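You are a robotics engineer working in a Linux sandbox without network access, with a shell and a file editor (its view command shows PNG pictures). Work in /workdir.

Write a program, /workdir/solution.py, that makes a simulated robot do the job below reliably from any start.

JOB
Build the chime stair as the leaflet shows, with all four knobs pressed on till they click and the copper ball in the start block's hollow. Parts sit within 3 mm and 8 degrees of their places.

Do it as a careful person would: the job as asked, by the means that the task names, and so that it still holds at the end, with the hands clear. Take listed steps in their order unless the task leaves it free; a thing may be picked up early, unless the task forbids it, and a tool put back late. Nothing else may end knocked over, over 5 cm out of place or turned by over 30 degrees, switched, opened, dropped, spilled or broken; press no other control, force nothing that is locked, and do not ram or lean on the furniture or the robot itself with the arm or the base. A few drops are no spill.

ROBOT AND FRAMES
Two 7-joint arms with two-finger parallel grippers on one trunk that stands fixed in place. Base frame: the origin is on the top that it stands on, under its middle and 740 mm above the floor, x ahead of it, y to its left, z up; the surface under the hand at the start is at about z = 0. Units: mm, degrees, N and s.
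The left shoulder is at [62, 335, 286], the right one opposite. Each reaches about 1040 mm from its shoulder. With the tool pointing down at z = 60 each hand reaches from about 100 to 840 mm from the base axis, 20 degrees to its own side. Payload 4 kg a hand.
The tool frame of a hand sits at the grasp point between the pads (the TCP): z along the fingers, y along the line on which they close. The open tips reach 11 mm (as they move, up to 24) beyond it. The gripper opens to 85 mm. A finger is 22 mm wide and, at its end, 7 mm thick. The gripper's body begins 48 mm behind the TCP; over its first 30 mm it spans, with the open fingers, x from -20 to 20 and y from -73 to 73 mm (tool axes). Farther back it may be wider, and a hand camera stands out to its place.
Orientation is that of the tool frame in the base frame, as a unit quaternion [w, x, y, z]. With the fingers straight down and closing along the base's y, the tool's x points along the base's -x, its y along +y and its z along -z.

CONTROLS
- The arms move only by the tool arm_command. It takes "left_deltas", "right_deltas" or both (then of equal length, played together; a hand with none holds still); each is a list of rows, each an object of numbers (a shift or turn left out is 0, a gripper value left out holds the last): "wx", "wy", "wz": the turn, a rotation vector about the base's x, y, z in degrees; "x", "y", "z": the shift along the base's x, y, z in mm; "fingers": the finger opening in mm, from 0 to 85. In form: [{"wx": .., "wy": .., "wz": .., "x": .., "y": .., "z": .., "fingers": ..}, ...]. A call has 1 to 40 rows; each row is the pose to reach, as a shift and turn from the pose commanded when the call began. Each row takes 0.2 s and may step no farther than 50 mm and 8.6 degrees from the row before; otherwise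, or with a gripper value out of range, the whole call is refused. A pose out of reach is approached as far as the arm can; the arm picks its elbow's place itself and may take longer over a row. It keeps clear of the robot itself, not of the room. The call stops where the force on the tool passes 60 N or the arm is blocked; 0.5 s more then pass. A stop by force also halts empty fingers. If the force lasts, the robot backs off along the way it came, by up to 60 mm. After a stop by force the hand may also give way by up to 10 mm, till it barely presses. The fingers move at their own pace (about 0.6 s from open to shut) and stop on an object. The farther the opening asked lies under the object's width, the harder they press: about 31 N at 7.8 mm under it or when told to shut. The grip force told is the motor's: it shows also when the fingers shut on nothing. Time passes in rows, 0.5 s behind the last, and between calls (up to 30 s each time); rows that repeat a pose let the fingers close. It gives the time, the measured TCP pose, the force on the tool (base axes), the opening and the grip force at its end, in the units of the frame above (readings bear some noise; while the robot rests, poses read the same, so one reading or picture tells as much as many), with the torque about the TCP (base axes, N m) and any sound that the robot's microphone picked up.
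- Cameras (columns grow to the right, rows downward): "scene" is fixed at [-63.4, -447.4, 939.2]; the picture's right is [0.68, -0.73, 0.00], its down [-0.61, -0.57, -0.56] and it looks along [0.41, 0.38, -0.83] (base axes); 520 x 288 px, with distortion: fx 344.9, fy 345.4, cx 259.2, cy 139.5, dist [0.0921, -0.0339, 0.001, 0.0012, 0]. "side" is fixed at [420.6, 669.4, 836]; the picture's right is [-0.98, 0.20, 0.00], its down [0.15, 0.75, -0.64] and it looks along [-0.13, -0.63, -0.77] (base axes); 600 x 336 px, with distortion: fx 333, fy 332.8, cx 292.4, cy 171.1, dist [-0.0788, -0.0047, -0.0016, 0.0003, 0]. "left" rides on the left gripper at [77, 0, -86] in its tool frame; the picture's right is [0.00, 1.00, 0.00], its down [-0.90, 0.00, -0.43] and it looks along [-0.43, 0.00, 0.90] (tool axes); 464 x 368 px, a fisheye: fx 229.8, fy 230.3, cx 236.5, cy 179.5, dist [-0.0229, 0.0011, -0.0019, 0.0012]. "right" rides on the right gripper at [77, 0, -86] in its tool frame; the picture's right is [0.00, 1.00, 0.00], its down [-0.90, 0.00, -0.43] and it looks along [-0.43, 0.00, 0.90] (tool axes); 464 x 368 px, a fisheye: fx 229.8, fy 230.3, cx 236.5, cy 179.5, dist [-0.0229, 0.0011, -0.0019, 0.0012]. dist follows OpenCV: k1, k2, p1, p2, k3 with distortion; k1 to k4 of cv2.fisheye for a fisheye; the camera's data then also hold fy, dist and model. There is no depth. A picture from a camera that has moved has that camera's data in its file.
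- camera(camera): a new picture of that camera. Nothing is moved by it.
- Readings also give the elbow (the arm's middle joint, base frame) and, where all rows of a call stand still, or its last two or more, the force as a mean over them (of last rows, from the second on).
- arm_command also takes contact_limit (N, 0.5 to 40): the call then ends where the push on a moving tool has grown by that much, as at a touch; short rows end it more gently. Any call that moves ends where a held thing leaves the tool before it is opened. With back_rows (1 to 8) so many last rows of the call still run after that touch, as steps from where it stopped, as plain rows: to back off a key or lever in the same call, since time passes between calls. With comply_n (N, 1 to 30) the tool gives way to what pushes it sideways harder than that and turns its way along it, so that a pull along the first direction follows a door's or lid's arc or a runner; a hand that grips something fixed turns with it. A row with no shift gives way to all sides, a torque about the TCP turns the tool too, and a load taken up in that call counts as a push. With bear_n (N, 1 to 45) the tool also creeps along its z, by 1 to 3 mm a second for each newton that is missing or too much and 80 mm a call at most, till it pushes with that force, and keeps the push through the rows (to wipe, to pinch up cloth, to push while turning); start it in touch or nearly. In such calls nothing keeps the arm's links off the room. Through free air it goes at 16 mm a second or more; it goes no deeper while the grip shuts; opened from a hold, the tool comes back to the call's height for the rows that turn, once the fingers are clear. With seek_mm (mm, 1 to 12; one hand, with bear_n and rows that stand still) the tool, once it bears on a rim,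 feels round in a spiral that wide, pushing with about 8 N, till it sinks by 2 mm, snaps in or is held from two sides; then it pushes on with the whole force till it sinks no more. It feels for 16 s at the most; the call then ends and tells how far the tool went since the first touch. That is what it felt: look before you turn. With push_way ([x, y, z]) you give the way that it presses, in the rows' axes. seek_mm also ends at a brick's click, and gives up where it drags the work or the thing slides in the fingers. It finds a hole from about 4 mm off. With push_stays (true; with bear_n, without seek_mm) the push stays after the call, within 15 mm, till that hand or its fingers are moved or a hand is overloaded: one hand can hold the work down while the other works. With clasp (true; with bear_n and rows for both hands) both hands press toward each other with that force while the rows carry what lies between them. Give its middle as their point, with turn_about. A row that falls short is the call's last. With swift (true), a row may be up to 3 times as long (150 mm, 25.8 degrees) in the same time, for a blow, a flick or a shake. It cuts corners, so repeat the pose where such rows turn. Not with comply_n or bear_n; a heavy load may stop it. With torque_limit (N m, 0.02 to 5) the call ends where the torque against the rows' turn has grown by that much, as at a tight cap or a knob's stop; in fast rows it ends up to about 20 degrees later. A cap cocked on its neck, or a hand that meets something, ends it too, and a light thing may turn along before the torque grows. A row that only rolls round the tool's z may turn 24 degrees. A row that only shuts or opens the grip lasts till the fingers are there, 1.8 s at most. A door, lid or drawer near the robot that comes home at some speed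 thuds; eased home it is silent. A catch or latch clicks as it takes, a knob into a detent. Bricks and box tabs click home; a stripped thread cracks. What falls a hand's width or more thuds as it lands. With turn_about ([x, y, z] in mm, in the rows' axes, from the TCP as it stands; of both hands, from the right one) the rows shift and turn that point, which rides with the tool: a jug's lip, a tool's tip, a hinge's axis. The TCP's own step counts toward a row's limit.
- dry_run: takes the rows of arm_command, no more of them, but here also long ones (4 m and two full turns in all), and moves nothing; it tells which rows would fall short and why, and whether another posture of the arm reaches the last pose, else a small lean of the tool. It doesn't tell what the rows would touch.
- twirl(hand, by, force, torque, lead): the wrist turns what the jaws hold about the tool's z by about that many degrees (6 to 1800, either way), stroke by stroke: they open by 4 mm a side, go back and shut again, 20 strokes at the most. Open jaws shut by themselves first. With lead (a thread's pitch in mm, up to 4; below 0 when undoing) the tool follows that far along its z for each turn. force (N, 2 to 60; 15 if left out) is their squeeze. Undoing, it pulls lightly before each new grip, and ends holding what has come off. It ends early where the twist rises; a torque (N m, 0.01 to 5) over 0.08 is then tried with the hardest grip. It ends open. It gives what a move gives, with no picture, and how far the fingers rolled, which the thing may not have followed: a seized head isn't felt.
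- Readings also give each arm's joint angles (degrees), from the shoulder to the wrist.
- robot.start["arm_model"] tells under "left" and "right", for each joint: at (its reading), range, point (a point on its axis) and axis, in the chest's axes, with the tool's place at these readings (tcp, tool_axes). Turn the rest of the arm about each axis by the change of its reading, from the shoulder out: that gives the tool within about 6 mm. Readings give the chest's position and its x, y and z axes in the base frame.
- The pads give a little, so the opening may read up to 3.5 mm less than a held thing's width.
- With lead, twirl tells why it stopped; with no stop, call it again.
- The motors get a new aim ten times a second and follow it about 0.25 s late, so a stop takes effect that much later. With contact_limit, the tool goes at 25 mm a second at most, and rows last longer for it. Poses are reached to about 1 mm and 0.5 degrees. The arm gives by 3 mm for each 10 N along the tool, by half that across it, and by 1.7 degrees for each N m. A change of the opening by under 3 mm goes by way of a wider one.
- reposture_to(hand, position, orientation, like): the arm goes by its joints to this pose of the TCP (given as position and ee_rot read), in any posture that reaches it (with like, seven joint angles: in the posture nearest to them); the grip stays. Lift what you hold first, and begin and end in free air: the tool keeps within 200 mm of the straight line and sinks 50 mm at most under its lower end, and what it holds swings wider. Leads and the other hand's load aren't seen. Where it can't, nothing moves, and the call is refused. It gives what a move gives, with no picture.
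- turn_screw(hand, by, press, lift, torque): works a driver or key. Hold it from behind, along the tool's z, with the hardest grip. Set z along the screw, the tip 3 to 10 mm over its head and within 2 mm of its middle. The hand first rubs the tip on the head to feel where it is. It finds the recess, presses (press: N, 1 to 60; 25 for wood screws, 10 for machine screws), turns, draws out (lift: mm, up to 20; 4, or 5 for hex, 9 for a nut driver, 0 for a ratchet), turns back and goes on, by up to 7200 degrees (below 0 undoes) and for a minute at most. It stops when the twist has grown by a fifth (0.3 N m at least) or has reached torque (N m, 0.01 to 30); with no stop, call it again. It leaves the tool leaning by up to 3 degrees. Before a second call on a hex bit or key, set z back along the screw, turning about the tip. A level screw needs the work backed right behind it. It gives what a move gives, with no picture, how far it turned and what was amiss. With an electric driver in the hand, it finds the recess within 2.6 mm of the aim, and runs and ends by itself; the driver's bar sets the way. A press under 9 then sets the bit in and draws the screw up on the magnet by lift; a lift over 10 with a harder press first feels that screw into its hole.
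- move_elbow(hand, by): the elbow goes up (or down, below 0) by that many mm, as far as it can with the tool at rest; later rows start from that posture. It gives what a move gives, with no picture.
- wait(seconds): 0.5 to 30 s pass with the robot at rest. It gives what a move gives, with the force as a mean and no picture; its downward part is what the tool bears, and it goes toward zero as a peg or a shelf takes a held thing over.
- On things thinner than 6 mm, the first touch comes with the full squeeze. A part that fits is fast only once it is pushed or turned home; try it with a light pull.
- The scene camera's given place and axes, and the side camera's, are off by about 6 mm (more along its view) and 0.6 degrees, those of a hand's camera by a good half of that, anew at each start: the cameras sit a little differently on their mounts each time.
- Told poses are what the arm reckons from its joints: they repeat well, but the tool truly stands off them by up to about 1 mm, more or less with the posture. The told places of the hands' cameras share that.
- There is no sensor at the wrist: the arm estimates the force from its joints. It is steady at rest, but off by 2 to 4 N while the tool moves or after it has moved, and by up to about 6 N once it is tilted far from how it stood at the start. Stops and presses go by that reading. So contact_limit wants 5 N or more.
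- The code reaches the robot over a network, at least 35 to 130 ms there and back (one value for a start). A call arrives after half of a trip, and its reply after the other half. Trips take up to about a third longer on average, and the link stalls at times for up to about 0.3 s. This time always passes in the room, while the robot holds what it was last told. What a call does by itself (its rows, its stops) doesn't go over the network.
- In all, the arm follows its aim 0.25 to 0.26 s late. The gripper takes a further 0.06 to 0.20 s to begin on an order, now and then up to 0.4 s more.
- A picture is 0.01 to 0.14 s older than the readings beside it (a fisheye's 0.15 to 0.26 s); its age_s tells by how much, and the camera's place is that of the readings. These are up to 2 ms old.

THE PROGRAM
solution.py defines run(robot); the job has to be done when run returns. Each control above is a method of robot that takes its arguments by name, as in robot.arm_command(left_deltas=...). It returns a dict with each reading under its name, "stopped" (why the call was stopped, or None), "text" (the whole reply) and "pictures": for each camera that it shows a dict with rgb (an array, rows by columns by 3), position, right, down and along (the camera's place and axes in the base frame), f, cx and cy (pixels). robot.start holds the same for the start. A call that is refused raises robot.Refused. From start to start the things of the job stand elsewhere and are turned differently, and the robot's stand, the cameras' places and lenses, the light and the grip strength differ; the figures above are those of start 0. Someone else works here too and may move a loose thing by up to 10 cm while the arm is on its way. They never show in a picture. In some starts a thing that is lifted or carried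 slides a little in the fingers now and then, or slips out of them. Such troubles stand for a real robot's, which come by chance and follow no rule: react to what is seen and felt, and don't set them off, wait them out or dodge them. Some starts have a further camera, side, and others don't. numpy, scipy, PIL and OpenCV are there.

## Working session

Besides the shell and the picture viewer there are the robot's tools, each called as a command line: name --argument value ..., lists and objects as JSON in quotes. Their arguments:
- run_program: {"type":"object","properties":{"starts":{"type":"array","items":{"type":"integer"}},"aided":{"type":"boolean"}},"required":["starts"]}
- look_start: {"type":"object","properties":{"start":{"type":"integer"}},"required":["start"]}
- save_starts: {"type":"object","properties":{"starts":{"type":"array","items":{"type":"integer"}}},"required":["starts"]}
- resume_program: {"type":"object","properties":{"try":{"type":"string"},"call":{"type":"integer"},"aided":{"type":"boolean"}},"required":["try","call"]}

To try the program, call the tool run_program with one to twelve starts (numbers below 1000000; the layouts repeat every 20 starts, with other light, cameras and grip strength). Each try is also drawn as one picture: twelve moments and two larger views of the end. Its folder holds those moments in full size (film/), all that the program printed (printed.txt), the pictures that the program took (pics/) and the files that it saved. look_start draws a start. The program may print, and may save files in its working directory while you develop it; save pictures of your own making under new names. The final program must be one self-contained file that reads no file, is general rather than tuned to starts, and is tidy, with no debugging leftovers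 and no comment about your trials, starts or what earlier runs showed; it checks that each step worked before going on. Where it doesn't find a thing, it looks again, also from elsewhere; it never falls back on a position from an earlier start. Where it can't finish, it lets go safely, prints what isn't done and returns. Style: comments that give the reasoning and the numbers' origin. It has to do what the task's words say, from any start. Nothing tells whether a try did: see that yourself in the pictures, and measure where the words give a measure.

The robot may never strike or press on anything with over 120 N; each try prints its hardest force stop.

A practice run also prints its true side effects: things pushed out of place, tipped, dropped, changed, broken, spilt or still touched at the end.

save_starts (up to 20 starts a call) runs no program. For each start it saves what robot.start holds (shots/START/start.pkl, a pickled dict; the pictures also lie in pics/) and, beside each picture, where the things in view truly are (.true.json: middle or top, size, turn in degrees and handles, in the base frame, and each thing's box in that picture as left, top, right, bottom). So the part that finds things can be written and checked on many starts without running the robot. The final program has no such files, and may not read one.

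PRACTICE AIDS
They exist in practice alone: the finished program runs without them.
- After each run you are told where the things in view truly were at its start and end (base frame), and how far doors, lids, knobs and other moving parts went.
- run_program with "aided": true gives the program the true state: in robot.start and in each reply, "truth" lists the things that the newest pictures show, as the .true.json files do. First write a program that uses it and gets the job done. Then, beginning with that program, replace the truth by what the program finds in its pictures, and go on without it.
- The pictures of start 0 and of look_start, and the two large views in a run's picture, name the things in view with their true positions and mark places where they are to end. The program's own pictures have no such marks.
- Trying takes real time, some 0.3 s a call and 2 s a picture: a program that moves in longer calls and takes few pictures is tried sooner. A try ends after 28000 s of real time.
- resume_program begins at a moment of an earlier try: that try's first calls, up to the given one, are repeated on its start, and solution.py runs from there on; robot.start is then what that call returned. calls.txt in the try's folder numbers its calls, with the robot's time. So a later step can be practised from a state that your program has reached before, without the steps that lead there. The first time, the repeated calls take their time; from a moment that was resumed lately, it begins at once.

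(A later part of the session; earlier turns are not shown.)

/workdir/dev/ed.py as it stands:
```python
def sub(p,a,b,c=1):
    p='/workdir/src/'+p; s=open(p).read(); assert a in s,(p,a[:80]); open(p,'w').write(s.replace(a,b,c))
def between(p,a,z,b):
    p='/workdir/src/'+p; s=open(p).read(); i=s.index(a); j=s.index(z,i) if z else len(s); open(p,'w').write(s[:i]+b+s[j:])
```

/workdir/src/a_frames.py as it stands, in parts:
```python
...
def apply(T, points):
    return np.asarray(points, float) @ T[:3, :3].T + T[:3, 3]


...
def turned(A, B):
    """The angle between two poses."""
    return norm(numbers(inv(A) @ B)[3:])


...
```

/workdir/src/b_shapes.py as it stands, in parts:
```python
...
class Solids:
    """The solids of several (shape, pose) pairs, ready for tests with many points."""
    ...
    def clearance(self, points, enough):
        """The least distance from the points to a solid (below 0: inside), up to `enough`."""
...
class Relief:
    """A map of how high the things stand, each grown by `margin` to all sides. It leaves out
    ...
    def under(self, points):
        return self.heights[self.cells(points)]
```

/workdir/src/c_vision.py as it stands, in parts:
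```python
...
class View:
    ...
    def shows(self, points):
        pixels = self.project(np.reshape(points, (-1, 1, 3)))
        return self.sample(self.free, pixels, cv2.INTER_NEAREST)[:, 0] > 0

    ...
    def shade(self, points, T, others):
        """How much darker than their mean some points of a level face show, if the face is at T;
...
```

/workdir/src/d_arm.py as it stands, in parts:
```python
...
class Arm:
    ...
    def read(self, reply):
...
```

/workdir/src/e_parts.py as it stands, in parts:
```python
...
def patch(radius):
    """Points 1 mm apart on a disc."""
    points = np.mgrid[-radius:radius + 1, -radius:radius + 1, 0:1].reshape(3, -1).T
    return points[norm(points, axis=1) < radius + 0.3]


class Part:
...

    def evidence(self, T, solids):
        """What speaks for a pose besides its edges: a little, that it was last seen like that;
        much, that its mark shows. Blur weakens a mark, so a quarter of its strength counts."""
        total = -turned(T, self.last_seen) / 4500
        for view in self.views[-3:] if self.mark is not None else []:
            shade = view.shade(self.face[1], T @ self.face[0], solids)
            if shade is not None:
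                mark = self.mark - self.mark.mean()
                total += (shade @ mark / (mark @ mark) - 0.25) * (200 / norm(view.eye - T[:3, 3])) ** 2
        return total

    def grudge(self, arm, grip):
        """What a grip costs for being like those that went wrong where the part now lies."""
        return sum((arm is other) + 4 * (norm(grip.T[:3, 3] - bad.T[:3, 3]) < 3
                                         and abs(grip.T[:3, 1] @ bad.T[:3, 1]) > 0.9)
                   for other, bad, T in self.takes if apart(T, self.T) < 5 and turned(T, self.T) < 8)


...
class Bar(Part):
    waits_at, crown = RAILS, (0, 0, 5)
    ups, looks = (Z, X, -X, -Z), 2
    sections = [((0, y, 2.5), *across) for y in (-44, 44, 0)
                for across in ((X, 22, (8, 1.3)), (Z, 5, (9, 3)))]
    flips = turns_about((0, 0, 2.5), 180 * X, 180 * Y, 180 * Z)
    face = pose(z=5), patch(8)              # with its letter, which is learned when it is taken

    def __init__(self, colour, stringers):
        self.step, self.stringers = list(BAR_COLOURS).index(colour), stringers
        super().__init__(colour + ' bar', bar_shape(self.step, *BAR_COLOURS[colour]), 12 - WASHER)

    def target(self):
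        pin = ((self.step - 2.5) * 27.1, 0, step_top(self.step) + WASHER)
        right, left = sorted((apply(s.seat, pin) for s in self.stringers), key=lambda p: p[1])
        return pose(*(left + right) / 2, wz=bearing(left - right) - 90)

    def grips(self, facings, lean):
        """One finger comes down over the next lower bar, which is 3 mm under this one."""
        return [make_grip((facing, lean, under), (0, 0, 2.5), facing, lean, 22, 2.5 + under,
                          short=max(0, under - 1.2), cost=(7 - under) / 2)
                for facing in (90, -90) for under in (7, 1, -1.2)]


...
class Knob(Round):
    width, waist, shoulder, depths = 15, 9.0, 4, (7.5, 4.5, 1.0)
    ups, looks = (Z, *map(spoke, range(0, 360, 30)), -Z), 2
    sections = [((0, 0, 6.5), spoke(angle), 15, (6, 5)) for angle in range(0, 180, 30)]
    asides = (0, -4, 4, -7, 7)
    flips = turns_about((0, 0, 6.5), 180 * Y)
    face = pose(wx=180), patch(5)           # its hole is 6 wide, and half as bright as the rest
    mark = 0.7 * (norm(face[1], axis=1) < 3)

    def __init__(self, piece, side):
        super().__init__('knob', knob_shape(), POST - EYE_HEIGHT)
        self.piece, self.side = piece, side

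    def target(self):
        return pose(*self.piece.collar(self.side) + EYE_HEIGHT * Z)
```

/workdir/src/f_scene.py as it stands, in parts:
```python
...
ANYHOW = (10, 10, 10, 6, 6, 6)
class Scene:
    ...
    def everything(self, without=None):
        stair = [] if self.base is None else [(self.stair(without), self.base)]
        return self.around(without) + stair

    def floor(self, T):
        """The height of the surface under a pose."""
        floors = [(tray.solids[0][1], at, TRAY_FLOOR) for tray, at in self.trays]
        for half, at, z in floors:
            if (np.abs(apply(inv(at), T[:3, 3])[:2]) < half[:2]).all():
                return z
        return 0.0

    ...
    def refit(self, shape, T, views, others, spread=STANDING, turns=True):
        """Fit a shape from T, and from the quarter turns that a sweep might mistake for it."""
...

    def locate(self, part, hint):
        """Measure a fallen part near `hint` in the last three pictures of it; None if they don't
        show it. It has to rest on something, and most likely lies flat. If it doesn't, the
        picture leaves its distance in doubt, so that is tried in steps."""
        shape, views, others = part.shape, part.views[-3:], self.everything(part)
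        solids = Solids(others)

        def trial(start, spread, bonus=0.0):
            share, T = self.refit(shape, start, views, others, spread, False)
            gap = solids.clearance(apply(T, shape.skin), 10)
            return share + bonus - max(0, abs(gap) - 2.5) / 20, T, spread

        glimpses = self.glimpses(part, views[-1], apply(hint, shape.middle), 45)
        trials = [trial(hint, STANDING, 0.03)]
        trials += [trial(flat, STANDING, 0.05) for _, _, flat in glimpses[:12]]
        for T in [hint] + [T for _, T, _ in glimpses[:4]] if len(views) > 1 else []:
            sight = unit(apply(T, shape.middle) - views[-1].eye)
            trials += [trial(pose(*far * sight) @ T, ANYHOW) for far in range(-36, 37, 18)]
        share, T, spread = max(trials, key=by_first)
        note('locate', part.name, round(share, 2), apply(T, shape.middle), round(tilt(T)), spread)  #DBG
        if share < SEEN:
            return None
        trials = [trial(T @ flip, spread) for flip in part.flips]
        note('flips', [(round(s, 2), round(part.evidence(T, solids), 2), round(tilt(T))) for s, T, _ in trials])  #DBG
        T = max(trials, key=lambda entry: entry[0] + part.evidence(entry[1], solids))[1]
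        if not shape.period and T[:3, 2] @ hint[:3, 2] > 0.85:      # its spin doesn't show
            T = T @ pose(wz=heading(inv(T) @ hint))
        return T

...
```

```bash
cd /workdir; cat > /tmp/e8.py <<'EOF'
exec(open('/workdir/dev/ed.py').read())
between('f_scene.py','    def locate(','        glimpses = self','''    def locate(self, part, hint):
        """Measure a fallen part near `hint` in the last three pictures of it; None if they don't
        show it. It has to rest on something, and lies flat unless there is a prop under it. If
        there is, one picture leaves its distance in doubt, so that is tried in steps."""
        shape, views, others = part.shape, part.views[-3:], self.everything(part)
        solids, relief = Solids(others), Relief(others, 4)

        def trial(start, spread, bonus=0.0):
            share, T = self.refit(shape, start, views, others, spread, False)
            skin = apply(T, shape.skin)
            if spread is ANYHOW and relief.under(skin).max() < self.floor(T) + 1:
                bonus -= 0.12
            return share + bonus - max(0, abs(solids.clearance(skin, 10)) - 2.5) / 20, T, spread

''')
between('e_parts.py','    def evidence(','    def grudge(','''    def evidence(self, T, solids):
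        """What speaks for a pose besides its edges: a little, that it was last seen like that;
        much, that its mark shows. Blur weakens a mark, so a quarter of its strength counts."""
        total = -turned(T, self.last_seen) / 4500
        for view in self.views[-3:] if self.mark is not None else []:
            shades = [view.shade(self.face[1] + shift, T @ self.face[0], solids) for shift in patch(1.2)]
            if all(shade is not None for shade in shades):
                mark = self.mark - self.mark.mean()
                strength = (np.array(shades) @ mark).max() / (mark @ mark)
                total += (strength - 0.25) * (200 / norm(view.eye - T[:3, 3])) ** 2
        return total

''')
sub('e_parts.py','''    points = np.mgrid[-radius:radius + 1, -radius:radius + 1, 0:1].reshape(3, -1).T
    return points[norm(points, axis=1) < radius + 0.3]''','''    points = np.mgrid[-9:10, -9:10, 0:1].reshape(3, -1).T
    return points[norm(points, axis=1) < radius]''')
sub('e_parts.py','patch(1.2)','patch(1.5)')
sub('e_parts.py','patch(8) ','patch(8.3)')
sub('e_parts.py','patch(5) ','patch(5.3)')
EOF
python3 /tmp/e8.py; python3 dev/t_fall.py v | grep -v "#" | cut -c1-200 | sed 's/[()]//g'
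```

```text
locate knob 0.8 [ 528.06 -113.39    7.57] 90 4, 4, 0.5, 0.15, 0.15, 4
flips [0.77, -0.03, 90, 0.77, -0.03, 90]
locate knob 0.86 [ 528.02 -113.3     7.62] 90 4, 4, 0.5, 0.15, 0.15, 4
flips [0.83, -0.03, 90, 0.83, -0.03, 90]
0 012_start12 knob glimpses [0.72, 0.57, 0.55] -> [ 528. -113.    8.] tilt 90 -> [ 528. -113.    8.] tilt 90 [528.0, -113.0, 7.0], 90 2s
locate green bar 0.97 [ 626.41 -486.61    2.67] 0 4, 4, 0.5, 0.15, 0.15, 4
flips [0.92, -0.22, 0, 0.92, -0.04, 180, 0.92, -0.04, 180, 0.92, -0.21, 0]
locate green bar 1.0 [ 626.41 -486.72    2.59] 0 4, 4, 0.5, 0.15, 0.15, 4
flips [0.95, -0.4, 0, 0.95, -0.04, 180, 0.95, -0.04, 180, 0.95, -0.37, 0]
1 012_start12 green bar glimpses [0.91, 0.91, 0.85] -> [ 626. -487.    3.] tilt 180 -> [ 626. -487.    3.] tilt 180 [626.0, -487.0, 3.0], 180 3s
locate knob 0.94 [ 431.45 -576.82    6.57] 0 4, 4, 0.5, 0.15, 0.15, 4
flips [0.89, -0.02, 0, 0.89, 0.52, 180]
locate knob 0.97 [ 431.47 -576.75    6.53] 0 4, 4, 0.5, 0.15, 0.15, 4
flips [0.92, -0.0, 0, 0.92, 0.85, 180]
2 012_start12 knob glimpses [0.8, 0.8, 0.8] -> [ 431. -577.    7.] tilt 180 -> [ 431. -577.    7.] tilt 180 [431.0, -577.0, 7.0], 180 2s
locate start block 0.84 [ 559.38 -308.09   22.08] 90 4, 4, 0.5, 0.15, 0.15, 4
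flips [0.79, -0.03, 90, 0.67, -0.02, 90, 0.7, -0.03, 90, 0.69, -0.02, 90, 0.37, -0.04, 90, 0.25, -0.02, 90]
3 012_start12 start block glimpses [0.77, 0.7, 0.66] -> [ 559. -308.   22.] tilt 90 [560.0, -308.0, 22.0], 90 9s
locate knob 0.92 [473.29 -36.29   6.5 ] 0 4, 4, 0.5, 0.15, 0.15, 4
flips [0.88, -0.0, 0, 0.88, 1.16, 180]
locate knob 0.97 [473.25 -35.99   6.47] 0 4, 4, 0.5, 0.15, 0.15, 4
flips [0.92, -0.02, 0, 0.92, 2.46, 180]
4 012_start14 knob glimpses [0.75, 0.6, 0.58] -> [473. -36.   6.] tilt 180 -> [473. -36.   6.] tilt 180 [473.0, -36.0, 7.0], 180 2s
locate orange bar 0.84 [620.69 274.54   3.95] 2 4, 4, 0.5, 0.15, 0.15, 4
flips [0.81, -0.22, 2, 0.81, -0.04, 178, 0.81, -0.04, 178, 0.81, -0.18, 2]
locate orange bar 0.9 [620.85 274.63   3.84] 178 4, 4, 0.5, 0.15, 0.15, 4
flips [0.87, -0.04, 178, 0.87, -0.37, 2, 0.87, -0.35, 2, 0.87, -0.04, 178]
5 012_start14 orange bar glimpses [0.9, 0.9, 0.9] -> [621. 275.   4.] tilt 178 -> [621. 275.   4.] tilt 178 [621.0, 274.0, 3.0], 180 3s
locate knob 0.84 [430.99  35.07   7.54] 90 4, 4, 0.5, 0.15, 0.15, 4
flips [0.84, -0.02, 90, 0.84, -0.02, 90]
locate knob 0.91 [431.17  35.08   7.17] 90 4, 4, 0.5, 0.15, 0.15, 4
flips [0.89, -0.02, 90, 0.89, -0.02, 90]
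6 012_start14 knob glimpses [0.78, 0.72, 0.68] -> [431.  35.   7.] tilt 90 -> [431.  35.   7.] tilt 90 [431.0, 35.0, 7.0], 90 2s
locate knob 0.79 [ 302.62 -329.1    11.36] 8 10, 10, 10, 6, 6, 6
flips [0.78, -0.01, 8, 0.78, -0.14, 172]
locate knob 0.87 [ 302.99 -329.71   10.67] 0 4, 4, 0.5, 0.15, 0.15, 4
flips [0.83, -0.03, 0, 0.83, -0.28, 180]
7 012_start15 knob glimpses [0.8, 0.8, 0.75] -> [ 303. -329.   11.] tilt 8 -> [ 303. -330.   11.] tilt 0 [303.0, -329.0, 11.0], 0 2s
locate yellow bar 0.77 [ 633.3  -315.2    10.45] 90 4, 4, 0.5, 0.15, 0.15, 4
flips [0.72, -0.04, 90, 0.72, -0.02, 90, 0.72, -0.04, 90, 0.72, -0.02, 90]
locate yellow bar 0.89 [ 633.22 -315.42    9.76] 90 4, 4, 0.5, 0.15, 0.15, 4
flips [0.87, -0.02, 90, 0.87, -0.04, 90, 0.87, -0.02, 90, 0.87, -0.04, 90]
8 012_start15 yellow bar glimpses [0.8, 0.76, 0.75] -> [ 633. -315.   10.] tilt 90 -> [ 633. -315.   10.] tilt 90 [633.0, -315.0, 11.0], 90 3s
locate knob 0.81 [ 641.9  -157.1     7.51] 90 4, 4, 0.5, 0.15, 0.15, 4
flips [0.88, -0.02, 90, 0.88, 0.09, 90]
locate knob 0.97 [ 641.9  -157.15    7.32] 90 4, 4, 0.5, 0.15, 0.15, 4
flips [0.92, 0.11, 90, 0.92, -0.04, 90]
9 012_start15 knob glimpses [0.77, 0.76, 0.75] -> [ 642. -157.    8.] tilt 90 -> [ 642. -157.    7.] tilt 90 [642.0, -158.0, 7.0], 90 2s
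locate start block 0.75 [ 233.96 -425.77   52.27] 0 4, 4, 0.5, 0.15, 0.15, 4
flips [0.71, -0.02, 0, -0.47, -0.04, 180, -0.47, -0.04, 180, 0.57, -0.02, 0, 0.29, -0.0, 0, 0.32, -0.04, 0]
10 012_start15 start block glimpses [0.72, 0.69, 0.66] -> [ 234. -426.   52.] tilt 0 [234.0, -425.0, 53.0], 0 9s
locate knob 0.69 [509.49 250.46   7.63] 90 4, 4, 0.5, 0.15, 0.15, 4
flips [0.7, -0.04, 90, 0.7, -0.04, 90]
locate knob 0.74 [509.44 250.27   7.54] 90 4, 4, 0.5, 0.15, 0.15, 4
flips [0.71, -0.04, 90, 0.71, -0.04, 90]
11 012_start17 knob glimpses [0.57, 0.57, 0.55] -> [509. 250.   8.] tilt 90 -> [509. 250.   8.] tilt 90 [509.0, 252.0, 7.0], 90 2s
locate knob 0.89 [ 486.3  -602.24    7.54] 90 4, 4, 0.5, 0.15, 0.15, 4
flips [0.86, -0.03, 90, 0.86, -0.03, 90]
locate knob 0.94 [ 486.3  -602.15    7.66] 90 4, 4, 0.5, 0.15, 0.15, 4
flips [0.89, -0.03, 90, 0.89, -0.03, 90]
12 012_start17 knob glimpses [0.78, 0.77, 0.76] -> [ 486. -602.    8.] tilt 90 -> [ 486. -602.    8.] tilt 90 [486.0, -602.0, 7.0], 90 2s
locate start block 0.87 [ 579.16 -517.91   25.51] 90 4, 4, 0.5, 0.15, 0.15, 4
flips [0.81, -0.04, 90, 0.76, -0.04, 90, 0.75, -0.02, 90, 0.76, -0.02, 90, 0.39, -0.02, 90, 0.35, -0.03, 90]
13 012_start17 start block glimpses [0.82, 0.67, 0.67] -> [ 579. -518.   26.] tilt 90 [579.0, -518.0, 25.0], 90 9s
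locate knob 0.87 [ 382.45 -104.12    6.49] 0 4, 4, 0.5, 0.15, 0.15, 4
flips [0.82, -0.04, 0, 0.82, -0.21, 180]
locate knob 0.92 [ 382.4  -104.04    6.52] 0 4, 4, 0.5, 0.15, 0.15, 4
flips [0.87, -0.0, 0, 0.87, -0.31, 180]
14 012_start18 knob glimpses [0.75, 0.73, 0.72] -> [ 382. -104.    6.] tilt 0 -> [ 382. -104.    7.] tilt 0 [381.0, -105.0, 7.0], 0 2s
locate purple bar 0.91 [575.63 338.38   4.72] 3 4, 4, 0.5, 0.15, 0.15, 4
flips [0.88, -0.02, 3, 0.88, -0.04, 177, 0.88, -0.04, 177, 0.88, -0.12, 3]
locate purple bar 0.95 [576.06 337.98   3.15] 0 4, 4, 0.5, 0.15, 0.15, 4
flips [0.91, -0.18, 0, 0.91, -0.04, 180, 0.91, -0.04, 180, 0.91, 0.04, 0]
15 012_start18 purple bar glimpses [0.91, 0.91, 0.9] -> [576. 338.   5.] tilt 3 -> [576. 338.   4.] tilt 0 [575.0, 338.0, 3.0], 0 4s
locate knob 0.69 [310.14 -43.09   6.55] 0 4, 4, 0.5, 0.15, 0.15, 4
flips [0.64, -0.0, 0, 0.64, -0.27, 180]
locate knob 0.67 [310.13 -43.23   6.56] 0 4, 4, 0.5, 0.15, 0.15, 4
flips [0.65, -0.0, 0, 0.65, -0.46, 180]
16 012_start18 knob glimpses [0.56, 0.55, 0.5] -> [310. -43.   7.] tilt 0 -> [310. -43.   7.] tilt 0 [309.0, -45.0, 7.0], 0 2s
locate knob 0.91 [484.97 -43.67   7.69] 90 4, 4, 0.5, 0.15, 0.15, 4
flips [0.86, -0.02, 90, 0.86, -0.02, 90]
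locate knob 0.95 [484.98 -43.8    7.72] 90 4, 4, 0.5, 0.15, 0.15, 4
flips [0.9, -0.02, 90, 0.9, -0.02, 90]
17 012_start19 knob glimpses [0.78, 0.78, 0.72] -> [485. -44.   8.] tilt 90 -> [485. -44.   8.] tilt 90 [484.0, -45.0, 7.0], 90 2s
locate knob 0.84 [ 257.11 -525.9    10.61] 0 4, 4, 0.5, 0.15, 0.15, 4
flips [0.79, -0.0, 0, 0.79, -0.22, 180]
locate knob 0.9 [ 257.09 -525.84   10.71] 0 4, 4, 0.5, 0.15, 0.15, 4
flips [0.85, -0.04, 0, 0.85, -0.35, 180]
18 012_start19 knob glimpses [0.8, 0.7, 0.62] -> [ 257. -526.   11.] tilt 0 -> [ 257. -526.   11.] tilt 0 [257.0, -526.0, 11.0], 0 2s
locate start block 0.89 [485.85  61.93  21.64] 90 4, 4, 0.5, 0.15, 0.15, 4
flips [0.83, -0.02, 90, 0.69, -0.04, 90, 0.66, -0.02, 90, 0.74, -0.04, 90, 0.38, -0.03, 90, 0.29, -0.03, 90]
19 011_start23 start block glimpses [0.78, 0.77, 0.76] -> [486.  62.  21.] tilt 90 None 9s
locate start block 0.89 [259.58  34.33  33.05] 92 4, 4, 0.5, 0.15, 0.15, 4
flips [0.85, -0.02, 92, 0.69, -0.04, 88, 0.69, -0.02, 88, 0.76, -0.04, 92, 0.45, -0.03, 92, 0.51, -0.03, 92]
20 011_start30 start block glimpses [0.88, 0.88, 0.87] -> [260.  34.  33.] tilt 92 None 9s
locate fence 0.89 [ 402.25 -206.11   13.69] 18 10, 10, 10, 6, 6, 6
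flips [0.89, -0.0, 18, 0.9, -0.04, 161]
21 011_start25 fence glimpses [0.86, 0.81, 0.8] -> [ 402. -206.   14.] tilt 18 None 3s
locate purple bar 0.93 [226.61 381.63  22.27] 88 10, 10, 10, 6, 6, 6
flips [0.91, -0.04, 88, 0.91, -0.02, 92, 0.91, -0.04, 92, 0.91, -0.02, 88]
22 011_start28 purple bar glimpses [0.87, 0.72, 0.66] -> [227. 382.  23.] tilt 88 None 2s
locate orange bar 0.46 [245.3   63.99  61.21] 89 10, 10, 10, 6, 6, 6
23 011_start23 orange bar glimpses [0.3, 0.3, 0.23] LOST None 2s
```

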